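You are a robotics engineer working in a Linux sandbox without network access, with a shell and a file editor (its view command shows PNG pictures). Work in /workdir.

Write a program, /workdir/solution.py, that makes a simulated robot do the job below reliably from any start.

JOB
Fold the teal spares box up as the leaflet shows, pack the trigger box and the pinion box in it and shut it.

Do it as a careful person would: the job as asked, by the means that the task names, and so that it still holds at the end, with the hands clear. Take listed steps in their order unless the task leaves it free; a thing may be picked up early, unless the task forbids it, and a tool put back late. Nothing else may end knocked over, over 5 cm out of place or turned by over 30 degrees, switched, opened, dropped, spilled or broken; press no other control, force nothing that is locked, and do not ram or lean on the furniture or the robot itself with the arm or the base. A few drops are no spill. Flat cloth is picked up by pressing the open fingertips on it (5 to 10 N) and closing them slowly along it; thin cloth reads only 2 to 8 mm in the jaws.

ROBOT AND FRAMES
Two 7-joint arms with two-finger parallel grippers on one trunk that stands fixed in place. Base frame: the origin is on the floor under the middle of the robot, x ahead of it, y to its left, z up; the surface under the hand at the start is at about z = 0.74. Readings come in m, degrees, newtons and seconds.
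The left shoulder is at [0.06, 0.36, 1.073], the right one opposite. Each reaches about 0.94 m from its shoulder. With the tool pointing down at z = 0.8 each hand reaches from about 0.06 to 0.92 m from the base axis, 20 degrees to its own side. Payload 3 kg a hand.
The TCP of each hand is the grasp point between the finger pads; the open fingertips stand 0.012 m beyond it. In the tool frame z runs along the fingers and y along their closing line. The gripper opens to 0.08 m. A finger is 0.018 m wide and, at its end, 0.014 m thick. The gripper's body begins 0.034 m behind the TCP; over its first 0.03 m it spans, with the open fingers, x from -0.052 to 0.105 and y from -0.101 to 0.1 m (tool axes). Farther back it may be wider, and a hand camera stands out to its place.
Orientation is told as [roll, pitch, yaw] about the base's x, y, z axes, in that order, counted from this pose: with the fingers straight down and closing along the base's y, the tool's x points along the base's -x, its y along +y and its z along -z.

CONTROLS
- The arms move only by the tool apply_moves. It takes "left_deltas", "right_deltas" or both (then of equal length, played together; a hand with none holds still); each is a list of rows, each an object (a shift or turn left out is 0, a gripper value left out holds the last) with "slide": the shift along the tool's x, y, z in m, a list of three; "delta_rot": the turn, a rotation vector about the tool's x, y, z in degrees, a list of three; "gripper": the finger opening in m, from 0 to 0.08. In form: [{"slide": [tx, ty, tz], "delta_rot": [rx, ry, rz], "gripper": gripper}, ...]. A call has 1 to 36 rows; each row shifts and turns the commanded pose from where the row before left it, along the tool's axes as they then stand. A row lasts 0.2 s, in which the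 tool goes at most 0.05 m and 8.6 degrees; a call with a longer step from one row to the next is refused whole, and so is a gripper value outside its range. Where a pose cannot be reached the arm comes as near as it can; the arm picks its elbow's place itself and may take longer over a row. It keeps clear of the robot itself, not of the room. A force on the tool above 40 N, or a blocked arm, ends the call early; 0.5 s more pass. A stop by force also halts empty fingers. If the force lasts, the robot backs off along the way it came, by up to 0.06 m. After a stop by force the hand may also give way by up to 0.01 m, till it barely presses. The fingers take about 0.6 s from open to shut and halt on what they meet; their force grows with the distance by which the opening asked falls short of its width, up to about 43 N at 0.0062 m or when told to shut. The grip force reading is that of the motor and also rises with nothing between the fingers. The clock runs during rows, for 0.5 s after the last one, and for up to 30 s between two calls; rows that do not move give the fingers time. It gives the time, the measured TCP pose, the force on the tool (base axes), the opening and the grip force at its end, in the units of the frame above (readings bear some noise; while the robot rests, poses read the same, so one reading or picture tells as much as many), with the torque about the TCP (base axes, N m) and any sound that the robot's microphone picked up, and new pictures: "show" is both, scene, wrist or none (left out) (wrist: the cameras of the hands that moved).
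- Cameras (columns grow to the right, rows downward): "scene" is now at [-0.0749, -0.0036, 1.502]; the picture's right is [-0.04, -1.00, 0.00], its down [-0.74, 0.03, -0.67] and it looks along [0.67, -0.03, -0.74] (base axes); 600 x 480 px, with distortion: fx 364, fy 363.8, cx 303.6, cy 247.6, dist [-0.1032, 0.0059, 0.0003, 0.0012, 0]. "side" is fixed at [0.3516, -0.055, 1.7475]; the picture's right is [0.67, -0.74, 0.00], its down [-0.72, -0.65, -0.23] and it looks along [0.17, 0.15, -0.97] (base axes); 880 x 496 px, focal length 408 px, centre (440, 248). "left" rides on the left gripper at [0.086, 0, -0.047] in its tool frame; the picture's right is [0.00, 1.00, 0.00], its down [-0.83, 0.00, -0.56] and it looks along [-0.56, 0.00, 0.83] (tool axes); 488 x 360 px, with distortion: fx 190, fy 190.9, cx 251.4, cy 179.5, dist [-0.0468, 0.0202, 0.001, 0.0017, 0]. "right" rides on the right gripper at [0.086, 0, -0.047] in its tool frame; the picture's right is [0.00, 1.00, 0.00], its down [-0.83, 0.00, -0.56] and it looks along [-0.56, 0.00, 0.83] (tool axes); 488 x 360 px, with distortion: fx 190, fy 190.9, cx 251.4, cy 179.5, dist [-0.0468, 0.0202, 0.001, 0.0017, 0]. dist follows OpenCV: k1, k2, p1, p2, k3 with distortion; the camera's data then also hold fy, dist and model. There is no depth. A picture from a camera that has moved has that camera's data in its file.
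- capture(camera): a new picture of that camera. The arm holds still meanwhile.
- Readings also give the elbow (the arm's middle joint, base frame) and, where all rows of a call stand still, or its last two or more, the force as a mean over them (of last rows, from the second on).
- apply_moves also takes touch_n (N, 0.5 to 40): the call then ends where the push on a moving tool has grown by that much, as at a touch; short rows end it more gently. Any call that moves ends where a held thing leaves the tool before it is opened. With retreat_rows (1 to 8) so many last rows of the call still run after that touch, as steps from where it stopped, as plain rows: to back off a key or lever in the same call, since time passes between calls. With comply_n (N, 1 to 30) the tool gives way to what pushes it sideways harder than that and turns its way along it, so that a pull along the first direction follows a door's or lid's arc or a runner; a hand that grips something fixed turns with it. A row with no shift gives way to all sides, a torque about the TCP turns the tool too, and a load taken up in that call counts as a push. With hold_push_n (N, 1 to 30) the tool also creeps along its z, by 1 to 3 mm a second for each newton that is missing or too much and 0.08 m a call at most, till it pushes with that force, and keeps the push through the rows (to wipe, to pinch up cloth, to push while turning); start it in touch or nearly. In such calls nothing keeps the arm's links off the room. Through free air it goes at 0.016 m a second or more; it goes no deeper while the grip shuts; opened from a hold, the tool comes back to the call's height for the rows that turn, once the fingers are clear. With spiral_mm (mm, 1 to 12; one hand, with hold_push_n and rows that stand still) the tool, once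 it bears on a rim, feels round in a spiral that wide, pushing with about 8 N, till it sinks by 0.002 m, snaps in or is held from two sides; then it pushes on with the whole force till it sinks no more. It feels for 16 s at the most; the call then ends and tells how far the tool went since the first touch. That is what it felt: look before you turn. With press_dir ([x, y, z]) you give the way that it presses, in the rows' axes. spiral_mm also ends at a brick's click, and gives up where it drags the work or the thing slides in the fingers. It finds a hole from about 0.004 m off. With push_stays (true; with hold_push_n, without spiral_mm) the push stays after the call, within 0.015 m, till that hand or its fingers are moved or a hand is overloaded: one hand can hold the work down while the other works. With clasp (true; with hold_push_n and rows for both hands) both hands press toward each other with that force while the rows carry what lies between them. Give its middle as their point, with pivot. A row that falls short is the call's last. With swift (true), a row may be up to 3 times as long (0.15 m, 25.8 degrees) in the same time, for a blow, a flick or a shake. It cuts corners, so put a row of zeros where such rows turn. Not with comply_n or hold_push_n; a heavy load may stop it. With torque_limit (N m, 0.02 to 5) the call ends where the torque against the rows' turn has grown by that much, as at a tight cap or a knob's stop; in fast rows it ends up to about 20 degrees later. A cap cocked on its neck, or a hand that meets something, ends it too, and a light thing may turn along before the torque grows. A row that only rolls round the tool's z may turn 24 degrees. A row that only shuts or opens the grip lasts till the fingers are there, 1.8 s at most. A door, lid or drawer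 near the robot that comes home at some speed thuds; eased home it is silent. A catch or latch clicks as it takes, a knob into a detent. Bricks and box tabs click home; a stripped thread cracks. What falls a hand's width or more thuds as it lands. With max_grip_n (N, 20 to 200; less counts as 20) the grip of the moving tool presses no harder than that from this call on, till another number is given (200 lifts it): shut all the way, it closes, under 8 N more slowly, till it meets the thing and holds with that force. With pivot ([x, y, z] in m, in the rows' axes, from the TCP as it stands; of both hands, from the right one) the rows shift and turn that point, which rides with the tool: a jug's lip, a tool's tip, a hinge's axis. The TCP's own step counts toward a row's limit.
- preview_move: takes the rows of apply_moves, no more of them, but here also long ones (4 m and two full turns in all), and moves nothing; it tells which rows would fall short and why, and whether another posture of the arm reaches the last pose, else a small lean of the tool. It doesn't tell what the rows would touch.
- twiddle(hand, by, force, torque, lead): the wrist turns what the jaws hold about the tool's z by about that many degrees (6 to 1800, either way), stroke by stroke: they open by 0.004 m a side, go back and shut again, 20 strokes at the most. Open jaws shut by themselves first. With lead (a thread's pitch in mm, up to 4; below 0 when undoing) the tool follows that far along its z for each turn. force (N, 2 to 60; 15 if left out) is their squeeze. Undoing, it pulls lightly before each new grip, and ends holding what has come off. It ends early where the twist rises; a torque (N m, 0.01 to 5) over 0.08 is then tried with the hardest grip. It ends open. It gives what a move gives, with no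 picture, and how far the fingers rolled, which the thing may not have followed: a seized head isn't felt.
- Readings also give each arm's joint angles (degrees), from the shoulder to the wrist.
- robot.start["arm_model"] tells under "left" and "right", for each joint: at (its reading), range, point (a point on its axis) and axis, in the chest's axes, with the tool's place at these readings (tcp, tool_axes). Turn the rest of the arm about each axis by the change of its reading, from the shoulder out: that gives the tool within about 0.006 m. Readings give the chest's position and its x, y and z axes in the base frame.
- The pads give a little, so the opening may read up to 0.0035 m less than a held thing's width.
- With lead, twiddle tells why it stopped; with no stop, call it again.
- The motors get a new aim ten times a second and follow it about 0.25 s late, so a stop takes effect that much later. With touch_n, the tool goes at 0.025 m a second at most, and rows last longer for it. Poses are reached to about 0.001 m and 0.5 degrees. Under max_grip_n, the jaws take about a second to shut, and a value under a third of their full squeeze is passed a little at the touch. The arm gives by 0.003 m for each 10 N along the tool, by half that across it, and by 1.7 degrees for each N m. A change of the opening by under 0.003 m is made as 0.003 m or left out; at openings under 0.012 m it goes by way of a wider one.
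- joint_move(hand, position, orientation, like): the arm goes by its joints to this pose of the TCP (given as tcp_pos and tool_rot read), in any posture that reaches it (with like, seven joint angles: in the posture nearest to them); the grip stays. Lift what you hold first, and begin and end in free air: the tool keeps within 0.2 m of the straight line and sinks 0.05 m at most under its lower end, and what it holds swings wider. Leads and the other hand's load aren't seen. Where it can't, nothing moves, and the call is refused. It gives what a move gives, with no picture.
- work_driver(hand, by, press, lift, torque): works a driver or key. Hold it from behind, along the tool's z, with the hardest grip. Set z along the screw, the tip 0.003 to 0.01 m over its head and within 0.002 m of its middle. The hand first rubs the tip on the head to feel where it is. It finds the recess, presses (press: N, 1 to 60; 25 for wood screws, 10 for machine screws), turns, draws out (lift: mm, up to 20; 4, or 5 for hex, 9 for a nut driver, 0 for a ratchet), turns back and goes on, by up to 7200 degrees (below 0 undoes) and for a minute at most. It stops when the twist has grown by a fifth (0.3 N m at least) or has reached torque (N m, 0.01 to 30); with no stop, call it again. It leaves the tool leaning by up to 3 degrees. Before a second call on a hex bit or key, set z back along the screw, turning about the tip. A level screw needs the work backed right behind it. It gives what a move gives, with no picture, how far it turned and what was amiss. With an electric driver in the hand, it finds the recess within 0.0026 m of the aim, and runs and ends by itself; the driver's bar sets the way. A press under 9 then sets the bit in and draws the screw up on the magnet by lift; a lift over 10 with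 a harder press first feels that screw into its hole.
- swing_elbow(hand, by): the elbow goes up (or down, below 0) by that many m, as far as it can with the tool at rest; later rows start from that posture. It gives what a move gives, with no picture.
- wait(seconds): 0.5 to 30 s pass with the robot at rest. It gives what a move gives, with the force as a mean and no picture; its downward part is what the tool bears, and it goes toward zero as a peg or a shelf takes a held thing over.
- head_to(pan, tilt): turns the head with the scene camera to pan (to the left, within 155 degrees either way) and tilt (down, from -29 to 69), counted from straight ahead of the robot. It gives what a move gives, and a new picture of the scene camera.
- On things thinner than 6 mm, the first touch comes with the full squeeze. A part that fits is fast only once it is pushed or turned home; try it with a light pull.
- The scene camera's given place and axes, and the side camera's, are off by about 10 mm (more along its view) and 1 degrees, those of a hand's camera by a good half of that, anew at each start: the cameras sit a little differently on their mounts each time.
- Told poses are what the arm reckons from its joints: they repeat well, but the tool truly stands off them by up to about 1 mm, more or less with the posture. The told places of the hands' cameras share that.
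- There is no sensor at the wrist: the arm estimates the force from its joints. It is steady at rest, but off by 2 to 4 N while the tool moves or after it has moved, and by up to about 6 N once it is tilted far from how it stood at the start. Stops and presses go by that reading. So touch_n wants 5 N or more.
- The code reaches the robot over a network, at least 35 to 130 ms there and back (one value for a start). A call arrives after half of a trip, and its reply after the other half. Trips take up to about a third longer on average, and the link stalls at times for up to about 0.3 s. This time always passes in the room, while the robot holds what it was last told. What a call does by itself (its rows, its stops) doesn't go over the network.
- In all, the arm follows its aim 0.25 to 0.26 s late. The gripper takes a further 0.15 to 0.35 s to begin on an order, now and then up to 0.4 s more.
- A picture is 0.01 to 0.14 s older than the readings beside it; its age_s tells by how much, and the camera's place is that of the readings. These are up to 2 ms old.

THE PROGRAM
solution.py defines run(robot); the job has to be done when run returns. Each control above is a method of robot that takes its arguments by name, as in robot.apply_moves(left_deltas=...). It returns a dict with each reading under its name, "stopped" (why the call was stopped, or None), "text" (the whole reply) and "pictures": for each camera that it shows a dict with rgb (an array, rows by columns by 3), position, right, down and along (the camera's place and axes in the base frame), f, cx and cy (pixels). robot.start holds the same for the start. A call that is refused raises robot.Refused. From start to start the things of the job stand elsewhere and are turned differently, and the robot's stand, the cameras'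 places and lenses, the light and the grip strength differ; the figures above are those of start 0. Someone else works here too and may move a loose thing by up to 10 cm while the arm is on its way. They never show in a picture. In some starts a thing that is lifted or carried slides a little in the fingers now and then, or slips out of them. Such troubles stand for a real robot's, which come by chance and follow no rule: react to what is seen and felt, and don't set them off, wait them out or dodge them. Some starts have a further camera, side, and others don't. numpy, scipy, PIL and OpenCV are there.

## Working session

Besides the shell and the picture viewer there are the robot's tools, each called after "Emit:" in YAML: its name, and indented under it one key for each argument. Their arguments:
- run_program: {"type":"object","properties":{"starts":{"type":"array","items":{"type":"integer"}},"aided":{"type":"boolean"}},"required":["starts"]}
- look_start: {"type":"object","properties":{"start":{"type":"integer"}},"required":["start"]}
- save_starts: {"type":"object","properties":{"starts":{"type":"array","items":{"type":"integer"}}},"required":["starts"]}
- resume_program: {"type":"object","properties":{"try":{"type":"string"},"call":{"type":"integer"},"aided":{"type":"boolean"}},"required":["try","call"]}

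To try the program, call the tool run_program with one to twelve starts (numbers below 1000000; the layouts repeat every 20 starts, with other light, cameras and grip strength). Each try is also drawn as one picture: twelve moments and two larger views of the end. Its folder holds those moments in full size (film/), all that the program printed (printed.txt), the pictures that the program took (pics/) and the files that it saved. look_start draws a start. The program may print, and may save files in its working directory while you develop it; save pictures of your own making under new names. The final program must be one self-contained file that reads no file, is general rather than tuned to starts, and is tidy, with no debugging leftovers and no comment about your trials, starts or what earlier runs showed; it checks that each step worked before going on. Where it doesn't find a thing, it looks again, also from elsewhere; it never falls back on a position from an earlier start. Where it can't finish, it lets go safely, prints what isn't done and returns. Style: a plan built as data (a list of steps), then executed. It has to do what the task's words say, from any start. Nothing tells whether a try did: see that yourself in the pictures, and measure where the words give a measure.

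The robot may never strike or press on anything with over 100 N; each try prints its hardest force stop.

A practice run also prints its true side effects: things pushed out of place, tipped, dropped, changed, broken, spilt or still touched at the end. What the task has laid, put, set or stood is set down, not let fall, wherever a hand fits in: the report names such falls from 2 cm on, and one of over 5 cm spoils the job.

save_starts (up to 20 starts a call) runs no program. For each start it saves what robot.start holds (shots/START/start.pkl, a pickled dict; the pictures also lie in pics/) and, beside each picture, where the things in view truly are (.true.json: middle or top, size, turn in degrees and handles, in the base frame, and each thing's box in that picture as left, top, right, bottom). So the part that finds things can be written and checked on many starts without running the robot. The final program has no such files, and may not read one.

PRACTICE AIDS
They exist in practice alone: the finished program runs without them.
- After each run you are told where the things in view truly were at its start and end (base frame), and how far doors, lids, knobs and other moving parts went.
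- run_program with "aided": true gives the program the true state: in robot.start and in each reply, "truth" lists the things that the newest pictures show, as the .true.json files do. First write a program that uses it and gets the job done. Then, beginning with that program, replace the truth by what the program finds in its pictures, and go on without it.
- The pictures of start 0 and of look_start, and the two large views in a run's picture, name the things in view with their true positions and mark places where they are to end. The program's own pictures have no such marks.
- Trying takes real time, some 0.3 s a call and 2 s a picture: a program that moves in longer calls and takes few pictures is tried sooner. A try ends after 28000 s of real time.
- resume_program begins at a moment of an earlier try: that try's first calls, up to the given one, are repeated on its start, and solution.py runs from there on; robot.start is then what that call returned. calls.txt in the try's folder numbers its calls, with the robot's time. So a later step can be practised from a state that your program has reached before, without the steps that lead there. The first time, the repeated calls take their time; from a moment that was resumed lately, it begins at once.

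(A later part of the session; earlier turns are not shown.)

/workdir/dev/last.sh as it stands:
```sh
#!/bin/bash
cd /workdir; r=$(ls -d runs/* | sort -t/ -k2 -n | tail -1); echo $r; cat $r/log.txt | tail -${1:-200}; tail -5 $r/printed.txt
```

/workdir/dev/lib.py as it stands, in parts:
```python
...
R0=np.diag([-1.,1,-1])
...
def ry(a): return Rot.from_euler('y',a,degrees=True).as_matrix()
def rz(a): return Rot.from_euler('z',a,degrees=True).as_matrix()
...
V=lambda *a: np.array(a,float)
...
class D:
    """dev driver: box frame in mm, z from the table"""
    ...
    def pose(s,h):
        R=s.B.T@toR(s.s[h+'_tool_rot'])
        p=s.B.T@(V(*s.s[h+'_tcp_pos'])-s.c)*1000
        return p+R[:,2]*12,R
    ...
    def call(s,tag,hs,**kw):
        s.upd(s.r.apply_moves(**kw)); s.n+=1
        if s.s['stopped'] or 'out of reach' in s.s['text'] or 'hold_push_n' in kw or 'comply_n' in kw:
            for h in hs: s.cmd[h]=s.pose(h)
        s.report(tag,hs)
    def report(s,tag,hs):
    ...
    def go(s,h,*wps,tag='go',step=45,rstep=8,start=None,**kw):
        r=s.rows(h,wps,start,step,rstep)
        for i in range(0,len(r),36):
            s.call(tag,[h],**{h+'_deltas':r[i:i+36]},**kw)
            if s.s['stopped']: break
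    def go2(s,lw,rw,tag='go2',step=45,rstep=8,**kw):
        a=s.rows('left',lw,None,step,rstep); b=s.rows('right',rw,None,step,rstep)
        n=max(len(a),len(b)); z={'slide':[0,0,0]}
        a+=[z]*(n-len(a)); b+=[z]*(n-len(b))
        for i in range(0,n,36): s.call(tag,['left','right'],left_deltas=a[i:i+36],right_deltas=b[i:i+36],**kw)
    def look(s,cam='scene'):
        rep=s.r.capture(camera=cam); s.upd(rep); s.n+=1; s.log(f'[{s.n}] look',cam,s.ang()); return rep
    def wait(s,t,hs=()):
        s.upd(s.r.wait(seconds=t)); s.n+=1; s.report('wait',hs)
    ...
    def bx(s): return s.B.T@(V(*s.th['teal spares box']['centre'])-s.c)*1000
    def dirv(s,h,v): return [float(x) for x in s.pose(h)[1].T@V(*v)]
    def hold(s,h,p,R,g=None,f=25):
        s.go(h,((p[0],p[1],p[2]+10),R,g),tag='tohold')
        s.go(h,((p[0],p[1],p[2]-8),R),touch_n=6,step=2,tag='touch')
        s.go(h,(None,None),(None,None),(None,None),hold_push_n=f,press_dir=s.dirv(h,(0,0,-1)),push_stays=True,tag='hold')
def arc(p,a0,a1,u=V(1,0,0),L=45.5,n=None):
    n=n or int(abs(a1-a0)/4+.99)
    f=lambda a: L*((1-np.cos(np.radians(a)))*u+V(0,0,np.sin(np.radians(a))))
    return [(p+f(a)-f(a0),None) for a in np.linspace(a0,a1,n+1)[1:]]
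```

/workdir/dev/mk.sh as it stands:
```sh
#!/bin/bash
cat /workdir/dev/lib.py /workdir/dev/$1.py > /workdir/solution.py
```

Emit:
run_program:
  starts: [13]
  aided: true

```text
start 13: the program ran to its end; ended at 17 s after 8 calls; force stops 0; side effects: spares box is still touched; picture: runs/012_start13/film.png
truly, at the start (base frame, m): teal spares box middle [0.518, 0.062, 0.741], turned 1.0 degrees; trigger box middle [0.41, -0.211, 0.754], turned 143.0 degrees; teal spares box inside top [0.517, 0.064, 0.743], turned 1.0 degrees; pinion box middle [0.589, -0.161, 0.756], turned 9.0 degrees; box leaflet middle [0.805, 0.134, 0.873], turned -84.0 degrees; teal spares box right back ear middle [0.63, 0.168, 0.741], turned to 0.0 degrees (shut 90.0, open 0.0); teal spares box right side middle [0.632, 0.064, 0.741], turned to 0.0 degrees (shut 90.0, open 0.0); teal spares box back wall middle [0.516, 0.166, 0.741], turned to -0.0 degrees (shut 90.0, open 0.0); teal spares box right lid wing middle [0.618, 0.27, 0.741], turned to 0.0 degrees (shut 90.0, open 0.0); teal spares box lid middle [0.514, 0.265, 0.741], turned to 0.0 degrees (shut 90.0, open 0.0); teal spares box inner wall middle [0.52, -0.094, 0.741], turned to 0.0 degrees (shut 90.0, open 0.0); teal spares box right front ear middle [0.633, -0.043, 0.741], turned to -0.0 degrees (shut 90.0, open 0.0); teal spares box front wall middle [0.519, -0.042, 0.741], turned to -0.0 degrees (shut 90.0, open 0.0); teal spares box left back ear middle [0.402, 0.163, 0.741], turned to 0.0 degrees (shut 90.0, open 0.0); teal spares box left side middle [0.403, 0.06, 0.741], turned to 0.0 degrees (shut 90.0, open 0.0); teal spares box wall top middle [0.52, -0.068, 0.741], turned to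 -0.0 degrees (shut 90.0, open 0.0)
truly, at the end (base frame, m): teal spares box middle [0.52, 0.062, 0.741], turned 2.0 degrees; trigger box middle [0.41, -0.211, 0.754], turned 143.0 degrees; teal spares box inside top [0.52, 0.063, 0.743], turned 2.0 degrees; pinion box middle [0.589, -0.161, 0.756], turned 9.0 degrees; teal spares box back wall middle [0.517, 0.166, 0.741], turned to 0.2 degrees (shut 90.0, open 0.0); teal spares box left front ear middle [0.409, -0.048, 0.742], turned to -0.0 degrees (shut 90.0, open 0.0); teal spares box left side middle [0.406, 0.059, 0.742], turned to 0.1 degrees (shut 90.0, open 0.0); teal spares box right back ear middle [0.631, 0.168, 0.742], turned to 0.1 degrees (shut 90.0, open 0.0); teal spares box front wall middle [0.523, -0.042, 0.742], turned to -0.0 degrees (shut 90.0, open 0.0); teal spares box right side middle [0.634, 0.065, 0.742], turned to 0.1 degrees (shut 90.0, open 0.0); teal spares box wall top middle [0.524, -0.068, 0.742], turned to -0.0 degrees (shut 90.0, open 0.0); teal spares box inner wall middle [0.524, -0.094, 0.742], turned to -0.0 degrees (shut 90.0, open 0.0); teal spares box lid middle [0.515, 0.265, 0.742], turned to -0.2 degrees (shut 90.0, open 0.0); teal spares box left back ear middle [0.403, 0.162, 0.742], turned to 0.1 degrees (shut 90.0, open 0.0); teal spares box right lid wing middle [0.619, 0.271, 0.742], turned to 0.0 degrees (shut 90.0, open 0.0); teal spares box right front ear middle [0.637, -0.042, 0.742], turned to -0.0 degrees (shut 90.0, open 0.0)
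truly, parts that move: teal spares box right back ear turns from 90 (shut) to 0 (open) degrees: 0 at the start, 0 to 0.1 on the way, 0.1 at the end; teal spares box right side turns from 90 (shut) to 0 (open) degrees: 0 at the start, 0 to 0.1 on the way, 0.1 at the end; teal spares box back wall turns from 90 (shut) to 0 (open) degrees: -0 at the start, -0 to 0.2 on the way, 0.2 at the end; teal spares box right lid wing turns from 90 (shut) to 0 (open) degrees: 0 at the start, 0 to 0 on the way, 0 at the end; teal spares box lid turns from 90 (shut) to 0 (open) degrees: 0 at the start, -0.2 to 0 on the way, -0.2 at the end; teal spares box inner wall turns from 90 (shut) to 0 (open) degrees: 0 at the start, 0 to 0 on the way, -0 at the end; teal spares box right front ear turns from 90 (shut) to 0 (open) degrees: -0 at the start, -0 to -0 on the way, -0 at the end; teal spares box front wall turns from 90 (shut) to 0 (open) degrees: -0 at the start, -0 to -0 on the way, -0 at the end
```

```bash
/workdir/dev/last.sh
```

```text
runs/012_start13
[1] go2: l (-0.2 149.8 150.2) F(0.6 -0.0 0.5) g40.0 r (-110.0 -59.7 199.6) F(0.5 0.2 -0.4) g80.1 box [0. 0. 1.] y1.0 t0 
[2] tohold: l (30.1 54.9 17.7) F(-0.7 0.5 1.0) g40.0 box [0. 0. 1.] y1.0 t0 
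[3] touch: l (29.6 55.1 7.6) F(-0.7 0.6 1.5) g40.0 box [0. 0. 1.] y1.0 t0  TOUCH
[4] hold: l (29.7 55.1 7.1) F(-8.2 1.8 28.8) g40.0 box [0. 0. 1.] y1.0 t0 
[5] go: r (-102.1 -55.1 9.0) F(-0.9 -0.6 -0.4) g80.1 box [0. 0. 1.] y1.0 t0 
[6] touch table: r (-102.3 -55.8 3.1) F(0.8 -0.9 -0.4) g80.1 box [0. 0. 1.] y1.0 t0  TOUCH
[7] touch edge: r (-96.7 -55.4 4.2) F(-1.0 -0.8 -1.6) g80.1 box [0. 0. 1.] y1.0 t0  TOUCH
[8] lift: r (-65.7 -55.3 44.2) F(-0.8 0.1 -0.1) g80.1 box [ 2. -0.  1.] y2.0 t0 
```

```bash
cd /workdir; cat > dev/e5.py <<'E'
def run(robot):
    d=D(robot)
    RL=ry(20)@rz(-180)@R0
    R=R0
    d.go2([((40,100,200),rz(-90)@R0,80),((70,0,150),RL,80)],[((-200,-60,200),R,80)],show='scene')
    d.hold('left',(80,0,6),RL,f=30)
    d.go('right',((-151,0,6),R))
    d.go('right',((-151,0,-5),R),touch_n=5,step=1,tag='touch table')
    p,_=d.pose('right'); z=p[2]
    d.go('right',((p[0],p[1],z+1),R),((p[0]+15,p[1],z+1),R),touch_n=6,step=2,tag='touch edge')
    p,_=d.pose('right')
    q=V(p[0]+5,p[1],z+.3)
    d.go('right',((p[0]-1,p[1],z+.3),R),(q,R),(q,R),*arc(q,0,60,n=11),tag='lift')
    if d.a('LS')<20: return
    def P(x,z): return ((d.bx()[0]+x-9,0,z),R)
    d.go('right',P(-150,35),tag='back')
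    def push(a):
        a0=d.a('LS'); w=[]
        if a0<60:
            zt=45.5*np.sin(np.radians(a0))-6
            w=[P(-150,zt)]+[P(-91.5-45.5*np.cos(np.radians(b))+1,45.5*np.sin(np.radians(b))-6) for b in np.linspace(a0,65,6)]
        else: w=[P(-150,35)]
        for b in np.linspace(80,a,6):
            b=np.radians(b); r=36
            w.append(P(-91.5-r*np.cos(b)-1.5*np.sin(b),1.5+r*np.sin(b)-1.5*np.cos(b)))
        d.go('right',*w,tag=f'push {a}',step=15)
        d.go('right',*w[-2:-6:-1],P(-150,36),tag='back',step=25)
    for a in (90,110,130,150,165,165,175): push(a)
    d.wait(30)
    d.look('side')
E
dev/mk.sh e5
```

```text
(no output)
```

Emit:
run_program:
  starts: [13]
  aided: true

```text
start 13: the program ran to its end; ended at 19 s after 8 calls; force stops 0; side effects: spares box is still touched; picture: runs/013_start13/film.png
truly, at the start (base frame, m): teal spares box middle [0.518, 0.062, 0.741], turned 1.0 degrees; trigger box middle [0.41, -0.211, 0.754], turned 143.0 degrees; teal spares box inside top [0.517, 0.064, 0.743], turned 1.0 degrees; pinion box middle [0.589, -0.161, 0.756], turned 9.0 degrees; box leaflet middle [0.805, 0.134, 0.873], turned -84.0 degrees; teal spares box right back ear middle [0.63, 0.168, 0.741], turned to 0.0 degrees (shut 90.0, open 0.0); teal spares box right side middle [0.632, 0.064, 0.741], turned to 0.0 degrees (shut 90.0, open 0.0); teal spares box back wall middle [0.516, 0.166, 0.741], turned to -0.0 degrees (shut 90.0, open 0.0); teal spares box right lid wing middle [0.618, 0.27, 0.741], turned to 0.0 degrees (shut 90.0, open 0.0); teal spares box lid middle [0.514, 0.265, 0.741], turned to 0.0 degrees (shut 90.0, open 0.0); teal spares box inner wall middle [0.52, -0.094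, 0.741], turned to 0.0 degrees (shut 90.0, open 0.0); teal spares box right front ear middle [0.633, -0.043, 0.741], turned to -0.0 degrees (shut 90.0, open 0.0); teal spares box front wall middle [0.519, -0.042, 0.741], turned to -0.0 degrees (shut 90.0, open 0.0); teal spares box left back ear middle [0.402, 0.163, 0.741], turned to 0.0 degrees (shut 90.0, open 0.0); teal spares box left side middle [0.403, 0.06, 0.741], turned to 0.0 degrees (shut 90.0, open 0.0); teal spares box wall top middle [0.52, -0.068, 0.741], turned to -0.0 degrees (shut 90.0, open 0.0)
truly, at the end (base frame, m): teal spares box middle [0.525, 0.061, 0.741], turned 1.0 degrees; trigger box middle [0.41, -0.211, 0.754], turned 143.0 degrees; teal spares box inside top [0.525, 0.063, 0.743], turned 1.0 degrees; pinion box middle [0.589, -0.161, 0.756], turned 9.0 degrees; teal spares box right side middle [0.639, 0.063, 0.742], turned to 1.7 degrees (shut 90.0, open 0.0); teal spares box left side middle [0.412, 0.06, 0.748], turned to 17.3 degrees (shut 90.0, open 0.0); teal spares box right back ear middle [0.637, 0.167, 0.742], turned to 0.4 degrees (shut 90.0, open 0.0); teal spares box right front ear middle [0.64, -0.043, 0.742], turned to 0.1 degrees (shut 90.0, open 0.0); teal spares box left back ear middle [0.41, 0.163, 0.748], turned to 0.1 degrees (shut 90.0, open 0.0); teal spares box left front ear middle [0.413, -0.047, 0.748], turned to -0.0 degrees (shut 90.0, open 0.0); teal spares box front wall middle [0.526, -0.043, 0.742], turned to 0.7 degrees (shut 90.0, open 0.0); teal spares box back wall middle [0.523, 0.166, 0.742], turned to 0.3 degrees (shut 90.0, open 0.0); teal spares box wall top middle [0.527, -0.069, 0.742], turned to -0.0 degrees (shut 90.0, open 0.0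); teal spares box inner wall middle [0.527, -0.094, 0.742], turned to -0.0 degrees (shut 90.0, open 0.0); teal spares box right lid wing middle [0.626, 0.269, 0.742], turned to 0.6 degrees (shut 90.0, open 0.0); box leaflet middle [0.805, 0.134, 0.873], turned -84.0 degrees
truly, parts that move: teal spares box right back ear turns from 90 (shut) to 0 (open) degrees: 0 at the start, 0 to 0.4 on the way, 0.4 at the end; teal spares box right side turns from 90 (shut) to 0 (open) degrees: 0 at the start, 0 to 1.7 on the way, 1.7 at the end; teal spares box back wall turns from 90 (shut) to 0 (open) degrees: -0 at the start, -0 to 0.3 on the way, 0.3 at the end; teal spares box right lid wing turns from 90 (shut) to 0 (open) degrees: 0 at the start, 0 to 0.6 on the way, 0.6 at the end; teal spares box lid turns from 90 (shut) to 0 (open) degrees: 0 at the start, 0 to 0 on the way, -0 at the end; teal spares box inner wall turns from 90 (shut) to 0 (open) degrees: 0 at the start, 0 to 0 on the way, -0 at the end; teal spares box right front ear turns from 90 (shut) to 0 (open) degrees: -0 at the start, -0 to 0.1 on the way, 0.1 at the end; teal spares box front wall turns from 90 (shut) to 0 (open) degrees: -0 at the start, -0 to 0.7 on the way, 0.7 at the end
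```

```bash
/workdir/dev/last.sh
```

```text
runs/013_start13
[1] go2: l (69.3 -0.6 149.7) F(-1.1 0.1 0.6) g80.1 r (-200.6 -59.9 199.8) F(-0.9 0.0 -0.9) g80.1 box [0. 0. 1.] y1.0 t0 
[2] tohold: l (80.0 0.1 16.1) F(-0.1 -0.8 0.4) g80.1 box [0. 0. 1.] y1.0 t0 
[3] touch: l (80.4 -0.6 6.2) F(0.1 -0.5 1.4) g80.1 box [0. 0. 1.] y1.0 t0  TOUCH
[4] hold: l (80.3 -0.6 5.7) F(-10.4 5.5 31.1) g80.1 box [-1.  0.  1.] y1.0 t0 
[5] go: r (-152.5 -0.0 6.4) F(-0.1 -0.2 -0.5) g80.1 box [0. 0. 1.] y1.0 t0 
[6] touch table: r (-152.3 -0.1 0.4) F(0.4 -0.5 0.2) g80.1 box [0. 0. 1.] y1.0 t0  TOUCH
[7] touch edge: r (-144.8 -0.1 0.9) F(-0.9 -0.3 0.9) g80.1 box [ 1. -1.  1.] y1.0 t0  TOUCH
[8] lift: r (-116.7 -0.2 40.5) F(-0.4 0.2 -1.2) g80.1 box [ 7. -1.  1.] y1.0 t0 LS17 RS2 FW1 RW1
```

```bash
cd /workdir; python3 - <<'E'
s=open('dev/lib.py').read()
s=s.replace("""        for i in range(0,n,36): s.call(tag,['left','right'],left_deltas=a[i:i+36],right_deltas=b[i:i+36],**kw)""","""        for i in range(0,n,36):
            s.call(tag,['left','right'],left_deltas=a[i:i+36],right_deltas=b[i:i+36],**kw)
            if s.s['stopped']: break""")
open('dev/lib.py','w').write(s)
E
cat > dev/e6.py <<'E'
def run(robot):
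    d=D(robot)
    RL=rz(-180)@R0
    RR=R0
    d.go2([((60,100,200),rz(-90)@R0,80),((154,0,100),RL,80),((154,0,6),RL)],[((-200,-60,200),RR,80),((-154,0,6),RR)],show='scene')
    d.go('left',((154,0,-5),RL),touch_n=5,step=1,tag='touch table'); zl=d.pose('left')[0][2]
    d.go('right',((-154,0,-5),RR),touch_n=5,step=1,tag='touch table'); zr=d.pose('right')[0][2]
    def both(pts,**kw):
        d.go2([((x,0,z+zl),RL) for x,z in pts],[((-x,0,z+zr),RR) for x,z in pts],**kw)
    both([(154,1),(140,1)],touch_n=6,step=2,tag='edge')
    x0=(d.pose('left')[0][0]-d.pose('right')[0][0])/2
    c=lambda a: np.cos(np.radians(a)); s=lambda a: np.sin(np.radians(a))
    both([(x0+.5,.4),(x0-2,.4)],tag='pre')
    both([(x0-2-45.5*(1-c(a)),.4+45.5*s(a)) for a in (5,10,15)],tag='lift')
    both([(x0-2-45.5*(1-c(a)),.4+45.5*s(a)) for a in (20,25,30,35)],tag='lift')
    both([(x0+2,20),(x0+4,3)],tag='back')
    a0=min(d.a('LS'),d.a('RS'))
    if a0<5: return
    both([(x0-1.5-45.5*(1-c(a)),2+45.5*(s(a)-s(a0))) for a in np.linspace(a0,60,9)],tag='lift')
    def push(a):
        w=[]
        for b in np.linspace(80,a,6):
            r=36
            w.append((91.5+r*c(b)+1.5*s(b)+9,1.5+r*s(b)-1.5*c(b)))
        both(w,tag=f'push {a}',step=15)
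        both(w[-2:-6:-1]+[(145,32)],tag='back',step=25)
    for a in (110,130,150,165,165,175): push(a)
    d.wait(30)
    d.look('side')
E
dev/mk.sh e6
```

```text
(no output)
```

Emit:
run_program:
  starts: [13]
  aided: true

```text
start 13: the program ran to its end; ended at 17 s after 8 calls; force stops 0; side effects: none; picture: runs/014_start13/film.png
truly, at the start (base frame, m): teal spares box middle [0.518, 0.062, 0.741], turned 1.0 degrees; trigger box middle [0.41, -0.211, 0.754], turned 143.0 degrees; teal spares box inside top [0.517, 0.064, 0.743], turned 1.0 degrees; pinion box middle [0.589, -0.161, 0.756], turned 9.0 degrees; box leaflet middle [0.805, 0.134, 0.873], turned -84.0 degrees; teal spares box right back ear middle [0.63, 0.168, 0.741], turned to 0.0 degrees (shut 90.0, open 0.0); teal spares box right side middle [0.632, 0.064, 0.741], turned to 0.0 degrees (shut 90.0, open 0.0); teal spares box back wall middle [0.516, 0.166, 0.741], turned to -0.0 degrees (shut 90.0, open 0.0); teal spares box right lid wing middle [0.618, 0.27, 0.741], turned to 0.0 degrees (shut 90.0, open 0.0); teal spares box lid middle [0.514, 0.265, 0.741], turned to 0.0 degrees (shut 90.0, open 0.0); teal spares box inner wall middle [0.52, -0.094, 0.741], turned to 0.0 degrees (shut 90.0, open 0.0); teal spares box right front ear middle [0.633, -0.043, 0.741], turned to -0.0 degrees (shut 90.0, open 0.0); teal spares box front wall middle [0.519, -0.042, 0.741], turned to -0.0 degrees (shut 90.0, open 0.0); teal spares box left back ear middle [0.402, 0.163, 0.741], turned to 0.0 degrees (shut 90.0, open 0.0); teal spares box left side middle [0.403, 0.06, 0.741], turned to 0.0 degrees (shut 90.0, open 0.0); teal spares box wall top middle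 [0.52, -0.068, 0.741], turned to -0.0 degrees (shut 90.0, open 0.0)
truly, at the end (base frame, m): teal spares box middle [0.52, 0.061, 0.742], turned 1.0 degrees; trigger box middle [0.41, -0.211, 0.754], turned 143.0 degrees; teal spares box inside top [0.52, 0.063, 0.743], turned 1.0 degrees; pinion box middle [0.589, -0.161, 0.756], turned 9.0 degrees; teal spares box right side middle [0.634, 0.063, 0.742], turned to -0.0 degrees (shut 90.0, open 0.0); teal spares box left side middle [0.405, 0.059, 0.742], turned to 1.1 degrees (shut 90.0, open 0.0); teal spares box left back ear middle [0.404, 0.163, 0.742], turned to 0.2 degrees (shut 90.0, open 0.0); teal spares box right back ear middle [0.631, 0.167, 0.742], turned to 0.3 degrees (shut 90.0, open 0.0); teal spares box right front ear middle [0.636, -0.043, 0.742], turned to -0.1 degrees (shut 90.0, open 0.0); teal spares box left front ear middle [0.408, -0.048, 0.742], turned to -0.1 degrees (shut 90.0, open 0.0); box leaflet middle [0.825, 0.136, 0.873], turned -83.0 degrees; teal spares box front wall middle [0.522, -0.043, 0.742], turned to -0.2 degrees (shut 90.0, open 0.0); teal spares box back wall middle [0.518, 0.165, 0.742], turned to 0.1 degrees (shut 90.0, open 0.0); teal spares box wall top middle [0.522, -0.069, 0.742], turned to -0.0 degrees (shut 90.0, open 0.0); teal spares box left lid wing middle [0.411, 0.265, 0.742], turned to 0.0 degrees (shut 90.0, open 0.0); teal spares box right lid wing middle [0.62, 0.269, 0.742], turned to 0.0 degrees (shut 90.0, open 0.0)
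truly, parts that move: teal spares box right back ear turns from 90 (shut) to 0 (open) degrees: 0 at the start, 0 to 0.3 on the way, 0.3 at the end; teal spares box right side turns from 90 (shut) to 0 (open) degrees: 0 at the start, 0 to 0 on the way, -0 at the end; teal spares box back wall turns from 90 (shut) to 0 (open) degrees: -0 at the start, -1 to 0.1 on the way, 0.1 at the end; teal spares box right lid wing turns from 90 (shut) to 0 (open) degrees: 0 at the start, 0 to 0 on the way, 0 at the end; teal spares box lid turns from 90 (shut) to 0 (open) degrees: 0 at the start, 0 to 0 on the way, 0 at the end; teal spares box inner wall turns from 90 (shut) to 0 (open) degrees: 0 at the start, 0 to 0 on the way, 0 at the end; teal spares box right front ear turns from 90 (shut) to 0 (open) degrees: -0 at the start, -0.1 to -0 on the way, -0.1 at the end; teal spares box front wall turns from 90 (shut) to 0 (open) degrees: -0 at the start, -0.2 to -0 on the way, -0.2 at the end
```

```bash
/workdir/dev/last.sh
```

```text
runs/014_start13
[1] go2: l (153.6 -0.3 5.7) F(0.1 -0.7 1.1) g80.1 r (-154.4 0.4 5.8) F(-1.0 -0.7 0.0) g80.1 box [0. 0. 1.] y1.0 t0 
[2] touch table: l (153.8 -0.7 0.5) F(-0.4 -0.8 2.4) g80.1 box [0. 0. 1.] y1.0 t0  TOUCH
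[3] touch table: r (-153.8 -0.1 0.2) F(-0.5 -0.9 0.5) g80.1 box [0. 0. 1.] y1.0 t0  TOUCH
[4] edge: l (144.9 0.5 2.6) F(0.9 -1.1 2.0) g80.1 r (-145.6 0.6 0.9) F(-2.0 -1.2 -0.9) g80.1 box [0. 0. 2.] y1.0 t0  TOUCH
[5] pre: l (145.4 -0.1 0.2) F(4.1 -1.3 1.8) g80.1 r (-145.3 -0.2 0.9) F(-6.6 -0.9 0.8) g80.1 box [0. 0. 2.] y1.0 t0 
[6] lift: l (145.5 0.6 13.0) F(7.9 -0.9 0.8) g80.1 r (-145.2 0.3 11.5) F(-9.0 -0.1 -1.5) g80.1 box [ 0.  1. 13.] y1.0 t0 BW-1
[7] lift: l (144.9 2.1 30.3) F(21.7 -0.9 0.7) g80.1 r (-145.2 0.8 24.0) F(-23.4 -0.2 -2.4) g80.1 box [ 0.  2. 27.] y1.0 t2 LS2 BW-1
[8] back: l (149.6 -1.3 2.8) F(-0.4 -0.1 1.1) g80.1 r (-149.0 -0.1 3.8) F(-0.5 -0.2 -0.3) g80.1 box [ 2. -1.  2.] y1.0 t0 LS1
```

```bash
cd /workdir; python3 - <<'E'
s=open('dev/lib.py').read()
s=s.replace("""        for h in hs:
            p,R=s.pose(h); o+=""","""        for h in (('left','right') if getattr(s,'both',0) else hs):
            p,R=s.pose(h); o+=""")
s=s.replace("def hold(s,h,p,R,g=None,f=25):","def hold(s,h,p,R,g=None,f=25,pd=(0,0,-1)):").replace("press_dir=s.dirv(h,(0,0,-1))","press_dir=s.dirv(h,V(*pd)/np.linalg.norm(pd))")
open('dev/lib.py','w').write(s)
E
cat > dev/e5.py <<'E'
def run(robot):
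    d=D(robot); d.both=1
    RL=ry(15)@rz(-180)@R0
    R=R0
    d.go2([((40,100,200),rz(-90)@R0,80),((70,0,150),RL,80)],[((-200,-60,200),R,80)],show='scene')
    d.hold('left',(78,0,6),RL,f=30,pd=(-.3,0,-1))
    d.go('right',((-151,0,6),R))
    d.go('right',((-151,0,-5),R),touch_n=5,step=1,tag='touch table')
    p,_=d.pose('right'); z=p[2]
    d.go('right',((p[0],p[1],z+1),R),((p[0]+15,p[1],z+1),R),touch_n=6,step=2,tag='touch edge')
    p,_=d.pose('right')
    q=V(p[0]+4,p[1],z+.3)
    d.go('right',((p[0]-1,p[1],z+.3),R),(q,R),(q,R),*arc(q,0,32,n=6),tag='lift')
    def P(x,z): return ((d.bx()[0]+x-9,0,z),R)
    d.go('right',P(-141,20),tag='back')
    if d.a('LS')<5: return
    def push(a):
        a0=d.a('LS'); w=[]
        if a0<60:
            zt=max(45.5*np.sin(np.radians(a0))-7,1.5); dz=45.5*np.sin(np.radians(a0))-zt
            w=[P(-143,zt)]+[P(-91.5-45.5*np.cos(np.radians(b))+2,45.5*np.sin(np.radians(b))-dz) for b in np.linspace(a0,65,9)]
        else: w=[P(-150,35)]
        for b in np.linspace(80,a,6):
            b=np.radians(b); r=36
            w.append(P(-91.5-r*np.cos(b)-1.5*np.sin(b),1.5+r*np.sin(b)-1.5*np.cos(b)))
        d.go('right',*w,tag=f'push {a}',step=15)
        d.go('right',*w[-2:-6:-1],P(-150,36),tag='back',step=25)
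    for a in (90,110,130,150,165,165,175): push(a)
    d.wait(30)
    d.look('side')
E
dev/mk.sh e5
```

```text
(no output)
```

Emit:
run_program:
  starts: [4]
  aided: true

```text
start 4: the program ran to its end; ended at 19 s after 9 calls; force stops 0; side effects: spares box is still touched; picture: runs/015_start4/film.png
truly, at the start (base frame, m): teal spares box middle [0.438, 0.151, 0.741], turned -6.0 degrees; trigger box middle [0.652, -0.145, 0.754], turned 145.0 degrees; teal spares box inside top [0.438, 0.153, 0.743], turned -6.0 degrees; pinion box middle [0.555, -0.101, 0.756], turned 27.0 degrees; teal spares box back wall middle [0.449, 0.255, 0.741], turned to -0.0 degrees (shut 90.0, open 0.0); teal spares box lid middle [0.46, 0.353, 0.741], turned to 0.0 degrees (shut 90.0, open 0.0); teal spares box right back ear middle [0.562, 0.242, 0.741], turned to 0.0 degrees (shut 90.0, open 0.0); teal spares box right lid wing middle [0.564, 0.345, 0.741], turned to 0.0 degrees (shut 90.0, open 0.0); teal spares box left back ear middle [0.336, 0.267, 0.741], turned to 0.0 degrees (shut 90.0, open 0.0); teal spares box left lid wing middle [0.357, 0.368, 0.741], turned to 0.0 degrees (shut 90.0, open 0.0); teal spares box right side middle [0.551, 0.139, 0.741], turned to 0.0 degrees (shut 90.0, open 0.0); teal spares box lid flap middle [0.47, 0.447, 0.741], turned to 0.0 degrees (shut 90.0, open 0.0); teal spares box left side middle [0.324, 0.164, 0.741], turned to 0.0 degrees (shut 90.0, open 0.0); teal spares box front wall middle [0.426, 0.047, 0.741], turned to -0.0 degrees (shut 90.0, open 0.0); box leaflet middle [0.773, 0.304, 0.873], turned -70.0 degrees; teal spares box right front ear middle [0.539, 0.032, 0.741], turned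 to -0.0 degrees (shut 90.0, open 0.0)
truly, at the end (base frame, m): teal spares box middle [0.439, 0.151, 0.741], turned -6.0 degrees; trigger box middle [0.652, -0.145, 0.754], turned 145.0 degrees; teal spares box inside top [0.439, 0.152, 0.743], turned -6.0 degrees; pinion box middle [0.555, -0.101, 0.756], turned 27.0 degrees; teal spares box right side middle [0.552, 0.138, 0.742], turned to 1.4 degrees (shut 90.0, open 0.0); teal spares box left side middle [0.325, 0.163, 0.742], turned to 0.5 degrees (shut 90.0, open 0.0); teal spares box right back ear middle [0.563, 0.241, 0.742], turned to 0.3 degrees (shut 90.0, open 0.0); teal spares box right front ear middle [0.54, 0.032, 0.742], turned to 0.1 degrees (shut 90.0, open 0.0); teal spares box left back ear middle [0.337, 0.266, 0.742], turned to 0.1 degrees (shut 90.0, open 0.0); teal spares box left front ear middle [0.314, 0.057, 0.742], turned to -0.1 degrees (shut 90.0, open 0.0); teal spares box front wall middle [0.427, 0.047, 0.742], turned to 0.4 degrees (shut 90.0, open 0.0); teal spares box back wall middle [0.45, 0.254, 0.742], turned to 0.8 degrees (shut 90.0, open 0.0); teal spares box wall top middle [0.424, 0.021, 0.742], turned to -0.0 degrees (shut 90.0, open 0.0); teal spares box inner wall middle [0.422, -0.004, 0.742], turned to -0.0 degrees (shut 90.0, open 0.0); teal spares box right lid wing middle [0.565, 0.344, 0.742], turned to 0.4 degrees (shut 90.0, open 0.0); teal spares box left lid wing middle [0.358, 0.367, 0.742], turned to 0.2 degrees (shut 90.0, open 0.0)
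truly, parts that move: teal spares box back wall turns from 90 (shut) to 0 (open) degrees: -0 at the start, -0 to 1.7 on the way, 0.8 at the end; teal spares box lid turns from 90 (shut) to 0 (open) degrees: 0 at the start, -0.1 to 0 on the way, -0.1 at the end; teal spares box right back ear turns from 90 (shut) to 0 (open) degrees: 0 at the start, 0 to 0.3 on the way, 0.3 at the end; teal spares box right lid wing turns from 90 (shut) to 0 (open) degrees: 0 at the start, 0 to 0.4 on the way, 0.4 at the end; teal spares box left back ear turns from 90 (shut) to 0 (open) degrees: 0 at the start, 0 to 0.1 on the way, 0.1 at the end; teal spares box left lid wing turns from 90 (shut) to 0 (open) degrees: 0 at the start, 0 to 0.2 on the way, 0.2 at the end; teal spares box right side turns from 90 (shut) to 0 (open) degrees: 0 at the start, 0 to 4.9 on the way, 1.4 at the end; teal spares box lid flap turns from 90 (shut) to 0 (open) degrees: 0 at the start, 0 to 0 on the way, 0 at the end
```

```bash
/workdir/dev/last.sh
```

```text
runs/015_start4
[1] go2: l (70.4 -0.3 149.5) F(1.4 1.0 0.7) g79.9 r (-200.1 -60.8 200.3) F(-0.6 -1.5 -0.5) g79.9 box [0. 0. 1.] y-6.0 t0 
[2] tohold: l (78.3 -0.6 16.5) F(-0.8 1.0 1.5) g79.9 r (-200.4 -60.9 200.4) F(-1.0 -1.3 -0.5) g79.9 box [0. 0. 1.] y-6.0 t0 
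[3] touch: l (78.3 -0.3 5.6) F(0.5 -0.2 1.9) g79.9 r (-200.1 -60.8 200.3) F(-1.1 -1.3 -0.4) g79.9 box [0. 0. 1.] y-6.0 t0  TOUCH
[4] hold: l (78.2 -0.2 4.7) F(-2.0 2.1 31.1) g79.5 r (-200.6 -61.0 200.5) F(-1.0 -1.3 -0.3) g79.9 box [0. 0. 1.] y-6.0 t0 
[5] go: l (78.2 -0.2 4.7) F(-1.8 1.7 30.6) g79.5 r (-151.4 -1.0 6.2) F(-1.2 -2.9 1.3) g79.9 box [0. 0. 1.] y-6.0 t0 
[6] touch table: l (78.4 -0.3 4.7) F(-2.0 2.1 31.6) g79.5 r (-151.6 -0.8 0.5) F(-0.8 -2.2 2.8) g79.9 box [0. 0. 1.] y-6.0 t0  TOUCH
[7] touch edge: l (78.4 -0.3 4.7) F(-1.8 2.0 31.3) g79.5 r (-145.7 -0.8 1.8) F(-1.6 -1.3 1.1) g79.9 box [0. 0. 1.] y-6.0 t0  TOUCH
[8] lift: l (79.3 -0.7 4.9) F(1.6 1.8 30.1) g79.5 r (-142.9 -0.6 23.2) F(-19.4 -3.0 -0.4) g79.9 box [1. 0. 9.] y-6.0 t5 LS5 RS5 FW1 BW2
[9] back: l (79.3 -0.6 4.6) F(0.5 1.7 31.0) g79.5 r (-148.1 0.9 19.6) F(-0.2 -1.7 0.9) g79.9 box [1. 0. 1.] y-6.0 t0 LS0 RS1 BW1
```

```bash
cd /workdir; sed -i "s/RL=ry(15)/RL=ry(22)/; s/d.hold('left',(78,0,6)/d.hold('left',(40,0,6)/" dev/e5.py; dev/mk.sh e5
```

```text
(no output)
```

Emit:
run_program:
  starts: [4]
  aided: true

```text
start 4: the program ran to its end; ended at 19 s after 9 calls; force stops 0; side effects: spares box is still touched; picture: runs/016_start4/film.png
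truly, at the start (base frame, m): teal spares box middle [0.438, 0.151, 0.741], turned -6.0 degrees; trigger box middle [0.652, -0.145, 0.754], turned 145.0 degrees; teal spares box inside top [0.438, 0.153, 0.743], turned -6.0 degrees; pinion box middle [0.555, -0.101, 0.756], turned 27.0 degrees; teal spares box back wall middle [0.449, 0.255, 0.741], turned to -0.0 degrees (shut 90.0, open 0.0); teal spares box lid middle [0.46, 0.353, 0.741], turned to 0.0 degrees (shut 90.0, open 0.0); teal spares box right back ear middle [0.562, 0.242, 0.741], turned to 0.0 degrees (shut 90.0, open 0.0); teal spares box right lid wing middle [0.564, 0.345, 0.741], turned to 0.0 degrees (shut 90.0, open 0.0); teal spares box left back ear middle [0.336, 0.267, 0.741], turned to 0.0 degrees (shut 90.0, open 0.0); teal spares box left lid wing middle [0.357, 0.368, 0.741], turned to 0.0 degrees (shut 90.0, open 0.0); teal spares box right side middle [0.551, 0.139, 0.741], turned to 0.0 degrees (shut 90.0, open 0.0); teal spares box lid flap middle [0.47, 0.447, 0.741], turned to 0.0 degrees (shut 90.0, open 0.0); teal spares box left side middle [0.324, 0.164, 0.741], turned to 0.0 degrees (shut 90.0, open 0.0); teal spares box front wall middle [0.426, 0.047, 0.741], turned to -0.0 degrees (shut 90.0, open 0.0); box leaflet middle [0.773, 0.304, 0.873], turned -70.0 degrees; teal spares box right front ear middle [0.539, 0.032, 0.741], turned to -0.0 degrees (shut 90.0, open 0.0)
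truly, at the end (base frame, m): teal spares box middle [0.438, 0.151, 0.741], turned -6.0 degrees; trigger box middle [0.652, -0.145, 0.754], turned 145.0 degrees; teal spares box inside top [0.438, 0.152, 0.743], turned -6.0 degrees; pinion box middle [0.555, -0.101, 0.756], turned 27.0 degrees; teal spares box left side middle [0.324, 0.163, 0.742], turned to 0.0 degrees (shut 90.0, open 0.0); teal spares box right side middle [0.551, 0.138, 0.741], turned to 0.1 degrees (shut 90.0, open 0.0); teal spares box left back ear middle [0.336, 0.266, 0.741], turned to 0.1 degrees (shut 90.0, open 0.0); teal spares box front wall middle [0.427, 0.047, 0.742], turned to 0.0 degrees (shut 90.0, open 0.0); teal spares box back wall middle [0.449, 0.254, 0.741], turned to 0.1 degrees (shut 90.0, open 0.0); teal spares box left front ear middle [0.313, 0.057, 0.742], turned to -0.0 degrees (shut 90.0, open 0.0); teal spares box right back ear middle [0.562, 0.241, 0.742], turned to 0.1 degrees (shut 90.0, open 0.0); teal spares box right front ear middle [0.54, 0.032, 0.742], turned to 0.0 degrees (shut 90.0, open 0.0); teal spares box wall top middle [0.424, 0.021, 0.742], turned to -0.0 degrees (shut 90.0, open 0.0); teal spares box inner wall middle [0.421, -0.004, 0.742], turned to -0.0 degrees (shut 90.0, open 0.0); teal spares box lid middle [0.46, 0.353, 0.742], turned to -0.1 degrees (shut 90.0, open 0.0); teal spares box left lid wing middle [0.357, 0.367, 0.742], turned to -0.0 degrees (shut 90.0, open 0.0)
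truly, parts that move: teal spares box back wall turns from 90 (shut) to 0 (open) degrees: -0 at the start, -0 to 0.1 on the way, 0.1 at the end; teal spares box lid turns from 90 (shut) to 0 (open) degrees: 0 at the start, -0.1 to 0 on the way, -0.1 at the end; teal spares box right back ear turns from 90 (shut) to 0 (open) degrees: 0 at the start, 0 to 0.1 on the way, 0.1 at the end; teal spares box right lid wing turns from 90 (shut) to 0 (open) degrees: 0 at the start, 0 to 0 on the way, 0 at the end; teal spares box left back ear turns from 90 (shut) to 0 (open) degrees: 0 at the start, 0 to 0.1 on the way, 0.1 at the end; teal spares box left lid wing turns from 90 (shut) to 0 (open) degrees: 0 at the start, 0 to 0 on the way, -0 at the end; teal spares box right side turns from 90 (shut) to 0 (open) degrees: 0 at the start, 0 to 0.1 on the way, 0.1 at the end; teal spares box lid flap turns from 90 (shut) to 0 (open) degrees: 0 at the start, 0 to 0 on the way, 0 at the end
```

```bash
/workdir/dev/last.sh
```

```text
runs/016_start4
[1] go2: l (70.7 -0.2 150.9) F(1.9 1.1 1.0) g79.9 r (-200.1 -60.6 200.1) F(-0.8 -1.2 0.0) g79.9 box [0. 0. 1.] y-6.0 t0 
[2] tohold: l (40.2 -0.2 16.5) F(-0.8 1.5 3.0) g79.9 r (-200.3 -60.8 200.1) F(-1.3 -1.5 -1.0) g79.9 box [0. 0. 1.] y-6.0 t0 
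[3] touch: l (40.3 -0.1 6.7) F(1.0 -0.3 2.1) g79.9 r (-200.1 -60.7 200.1) F(-1.2 -1.5 -1.0) g79.9 box [0. 0. 1.] y-6.0 t0  TOUCH
[4] hold: l (40.3 -0.1 6.2) F(-1.1 4.2 32.2) g79.9 r (-200.5 -60.8 200.2) F(-1.2 -1.5 -1.0) g79.9 box [0. 0. 1.] y-6.0 t0 
[5] go: l (40.3 -0.5 5.7) F(-1.5 3.3 33.3) g79.9 r (-151.8 -1.0 5.8) F(-1.5 -3.1 2.1) g79.9 box [0. 0. 1.] y-6.0 t0 
[6] touch table: l (40.3 -0.5 5.8) F(-1.0 4.0 32.3) g79.9 r (-152.3 -0.6 0.5) F(-0.6 -1.8 2.5) g79.9 box [0. 0. 1.] y-6.0 t0  TOUCH
[7] touch edge: l (40.3 -0.6 5.8) F(-1.2 4.1 32.5) g79.9 r (-146.0 -0.6 1.6) F(-1.1 -0.8 0.5) g79.9 box [0. 0. 1.] y-6.0 t0  TOUCH
[8] lift: l (40.6 -0.7 5.8) F(-0.6 3.7 32.4) g79.9 r (-134.1 -1.1 24.9) F(-2.5 -0.8 -0.6) g79.9 box [0. 0. 1.] y-6.0 t0 
[9] back: l (40.6 -0.7 5.8) F(-0.0 3.1 31.3) g79.9 r (-149.4 -0.0 19.6) F(-0.8 -1.2 0.8) g79.9 box [0. 0. 1.] y-6.0 t0 
```

```bash
cd /workdir; sed -i "s/q=V(p\[0\]+4,/q=V(p[0]+8,/" dev/e5.py; dev/mk.sh e5
```

```text
(no output)
```

Emit:
run_program:
  starts: [4]
  aided: true

```text
start 4: the program ran to its end; ended at 88 s after 25 calls; force stops 1, the hardest at 44 N; side effects: spares box is still touched; picture: runs/017_start4/film.png
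truly, at the start (base frame, m): teal spares box middle [0.438, 0.151, 0.741], turned -6.0 degrees; trigger box middle [0.652, -0.145, 0.754], turned 145.0 degrees; teal spares box inside top [0.438, 0.153, 0.743], turned -6.0 degrees; pinion box middle [0.555, -0.101, 0.756], turned 27.0 degrees; teal spares box back wall middle [0.449, 0.255, 0.741], turned to -0.0 degrees (shut 90.0, open 0.0); teal spares box lid middle [0.46, 0.353, 0.741], turned to 0.0 degrees (shut 90.0, open 0.0); teal spares box right back ear middle [0.562, 0.242, 0.741], turned to 0.0 degrees (shut 90.0, open 0.0); teal spares box right lid wing middle [0.564, 0.345, 0.741], turned to 0.0 degrees (shut 90.0, open 0.0); teal spares box left back ear middle [0.336, 0.267, 0.741], turned to 0.0 degrees (shut 90.0, open 0.0); teal spares box left lid wing middle [0.357, 0.368, 0.741], turned to 0.0 degrees (shut 90.0, open 0.0); teal spares box right side middle [0.551, 0.139, 0.741], turned to 0.0 degrees (shut 90.0, open 0.0); teal spares box lid flap middle [0.47, 0.447, 0.741], turned to 0.0 degrees (shut 90.0, open 0.0); teal spares box left side middle [0.324, 0.164, 0.741], turned to 0.0 degrees (shut 90.0, open 0.0); teal spares box front wall middle [0.426, 0.047, 0.741], turned to -0.0 degrees (shut 90.0, open 0.0); box leaflet middle [0.773, 0.304, 0.873], turned -70.0 degrees; teal spares box right front ear middle [0.539, 0.032, 0.741], turned to -0.0 degrees (shut 90.0, open 0.0)
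truly, at the end (base frame, m): teal spares box middle [0.443, 0.151, 0.741], turned -6.0 degrees; trigger box middle [0.652, -0.145, 0.754], turned 145.0 degrees; teal spares box inside top [0.443, 0.153, 0.743], turned -6.0 degrees; pinion box middle [0.555, -0.101, 0.756], turned 27.0 degrees; teal spares box left side middle [0.349, 0.161, 0.764], turned to 82.6 degrees (shut 90.0, open 0.0); teal spares box right side middle [0.556, 0.138, 0.742], turned to 0.1 degrees (shut 90.0, open 0.0); teal spares box front wall middle [0.431, 0.047, 0.742], turned to 0.0 degrees (shut 90.0, open 0.0); teal spares box back wall middle [0.454, 0.254, 0.741], turned to 0.0 degrees (shut 90.0, open 0.0); teal spares box left front ear middle [0.325, 0.059, 0.762], turned to -25.8 degrees (shut 90.0, open 0.0); teal spares box left back ear middle [0.349, 0.263, 0.762], turned to -25.9 degrees (shut 90.0, open 0.0); teal spares box right back ear middle [0.567, 0.241, 0.742], turned to 0.1 degrees (shut 90.0, open 0.0); teal spares box right front ear middle [0.544, 0.032, 0.742], turned to 0.0 degrees (shut 90.0, open 0.0); teal spares box wall top middle [0.428, 0.021, 0.742], turned to -0.0 degrees (shut 90.0, open 0.0); teal spares box inner wall middle [0.425, -0.004, 0.742], turned to -0.0 degrees (shut 90.0, open 0.0); teal spares box lid middle [0.465, 0.353, 0.742], turned to -0.0 degrees (shut 90.0, open 0.0); teal spares box right lid wing middle [0.569, 0.344, 0.742], turned to 0.0 degrees (shut 90.0, open 0.0)
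truly, parts that move: teal spares box back wall turns from 90 (shut) to 0 (open) degrees: -0 at the start, -0 to 0.2 on the way, 0 at the end; teal spares box lid turns from 90 (shut) to 0 (open) degrees: 0 at the start, -0.1 to 0 on the way, -0 at the end; teal spares box right back ear turns from 90 (shut) to 0 (open) degrees: 0 at the start, 0 to 0.1 on the way, 0.1 at the end; teal spares box right lid wing turns from 90 (shut) to 0 (open) degrees: 0 at the start, 0 to 0 on the way, 0 at the end; teal spares box left back ear turns from 90 (shut) to 0 (open) degrees: 0 at the start, -38.5 to 0.1 on the way, -25.9 at the end; teal spares box left lid wing turns from 90 (shut) to 0 (open) degrees: 0 at the start, 0 to 0 on the way, 0 at the end; teal spares box right side turns from 90 (shut) to 0 (open) degrees: 0 at the start, 0 to 0.1 on the way, 0.1 at the end; teal spares box lid flap turns from 90 (shut) to 0 (open) degrees: 0 at the start, 0 to 0 on the way, 0 at the end
```

```bash
/workdir/dev/last.sh 22
```

```text
runs/017_start4
[4] hold: l (40.3 -0.1 6.2) F(-1.1 4.2 32.2) g79.9 r (-200.5 -60.8 200.2) F(-1.2 -1.5 -1.0) g79.9 box [0. 0. 1.] y-6.0 t0 
[5] go: l (40.3 -0.5 5.7) F(-1.5 3.3 33.3) g79.9 r (-151.8 -1.0 5.8) F(-1.5 -3.1 2.1) g79.9 box [0. 0. 1.] y-6.0 t0 
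[6] touch table: l (40.3 -0.5 5.8) F(-1.0 4.0 32.3) g79.9 r (-152.3 -0.6 0.5) F(-0.6 -1.8 2.5) g79.9 box [0. 0. 1.] y-6.0 t0  TOUCH
[7] touch edge: l (40.3 -0.6 5.8) F(-1.2 4.1 32.5) g79.9 r (-146.0 -0.6 1.6) F(-1.1 -0.8 0.5) g79.9 box [0. 0. 1.] y-6.0 t0  TOUCH
[8] lift: l (41.9 -0.4 5.9) F(3.1 2.7 29.2) g79.9 r (-137.1 -0.7 24.5) F(-14.9 -2.4 2.0) g79.9 box [1. 0. 1.] y-6.0 t0 LS30
[9] back: l (41.9 -0.4 5.9) F(2.5 2.8 30.0) g79.9 r (-148.8 -0.0 20.0) F(-0.3 -1.1 1.1) g79.9 box [1. 0. 1.] y-6.0 t0 LS9
[10] push 90: l (41.9 -0.5 5.9) F(2.9 2.4 29.9) g79.9 r (-101.7 0.4 38.2) F(-7.7 -1.6 3.0) g79.9 box [ 1. -1.  1.] y-6.0 t0 LS88
[11] back: l (41.9 -0.5 5.9) F(3.0 2.5 29.2) g79.9 r (-156.7 0.0 35.5) F(0.6 -1.3 0.5) g79.9 box [ 1. -1.  1.] y-6.0 t0 LS44
[12] push 110: l (41.9 -0.5 5.9) F(2.6 2.5 30.2) g79.9 r (-89.0 0.3 35.7) F(-7.8 -0.0 1.6) g79.9 box [ 1. -1.  1.] y-6.0 t0 LS108
[13] back: l (41.9 -0.5 5.9) F(3.0 2.0 29.2) g79.9 r (-156.8 0.4 36.1) F(0.6 -0.4 -0.2) g79.9 box [ 1. -1.  1.] y-6.0 t0 LS54
[14] push 130: l (41.9 -0.5 5.9) F(2.7 2.4 29.8) g79.9 r (-78.2 0.0 30.5) F(-6.3 0.0 1.4) g79.9 box [ 1. -1.  1.] y-6.0 t0 LS128
[15] back: l (41.9 -0.6 5.9) F(3.0 2.0 29.2) g79.9 r (-157.0 0.0 35.2) F(-1.2 -2.2 1.5) g79.9 box [ 1. -1.  1.] y-6.0 t0 LS64
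[16] push 150: l (42.0 -0.6 5.8) F(3.1 2.4 29.6) g79.9 r (-72.5 -0.4 24.7) F(-12.3 -5.3 11.4) g79.9 box [ 1. -1.  1.] y-6.0 t0 LS141 LFE-11 LBE-11
[17] back: l (41.9 -0.6 5.9) F(3.0 2.5 28.9) g79.9 r (-157.2 -0.4 35.6) F(-0.2 -1.1 2.0) g79.9 box [ 1. -1.  1.] y-6.0 t0 LS71 LFE-2 LBE-2
[18] push 165: l (42.0 -0.6 5.8) F(3.8 2.7 28.8) g79.9 r (-69.8 0.1 21.7) F(-19.0 -10.2 23.4) g79.9 box [ 1. -1.  1.] y-6.0 t0 LS147 LFE-26 LBE-26
[19] back: l (41.9 -0.6 5.9) F(3.0 2.1 29.6) g79.9 r (-156.7 0.1 35.5) F(0.4 -0.3 1.5) g79.9 box [ 1. -1.  1.] y-6.0 t0 LS76 LFE-14 LBE-14
[20] push 165: l (42.0 -0.6 5.8) F(3.9 2.5 28.9) g79.9 r (-69.4 -0.1 20.4) F(-16.3 -10.7 21.9) g79.9 box [ 1. -1.  1.] y-6.0 t0 LS150 LFE-35 LBE-35
[21] back: l (42.0 -0.6 5.9) F(3.3 2.2 28.6) g79.9 r (-157.0 0.0 35.7) F(0.1 0.7 0.5) g79.9 box [ 1. -1.  1.] y-6.0 t0 LS80 LFE-19 LBE-19
[22] push 175: l (42.8 -0.2 6.2) F(0.5 0.4 5.5) g79.9 r (-67.0 0.7 21.4) F(-1.9 -0.1 6.4) g79.9 box [5. 1. 1.] y-6.0 t0 LS148 LFE-38 LBE-38 STOP row 10 (right hand): the force on the tool passed its limit at 44 N (the readings are from after the stop); the commanded pose is now the measured one
[23] back: l (42.8 -0.2 6.2) F(0.0 0.0 6.2) g79.9 r (-155.4 -0.5 34.0) F(-0.1 -1.2 0.3) g79.9 box [5. 1. 1.] y-6.0 t0 LS83 LFE-26 LBE-26
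[24] wait: l (42.9 -0.3 6.2) F(0.0 -0.2 6.2) g79.9 r (-155.1 -0.6 33.8) F(0.0 -1.2 0.5) g79.9 box [5. 1. 1.] y-6.0 t0 LS83 LFE-26 LBE-26
[25] look side box [5. 1. 1.] y-6.0 t0 LS83 LFE-26 LBE-26
```

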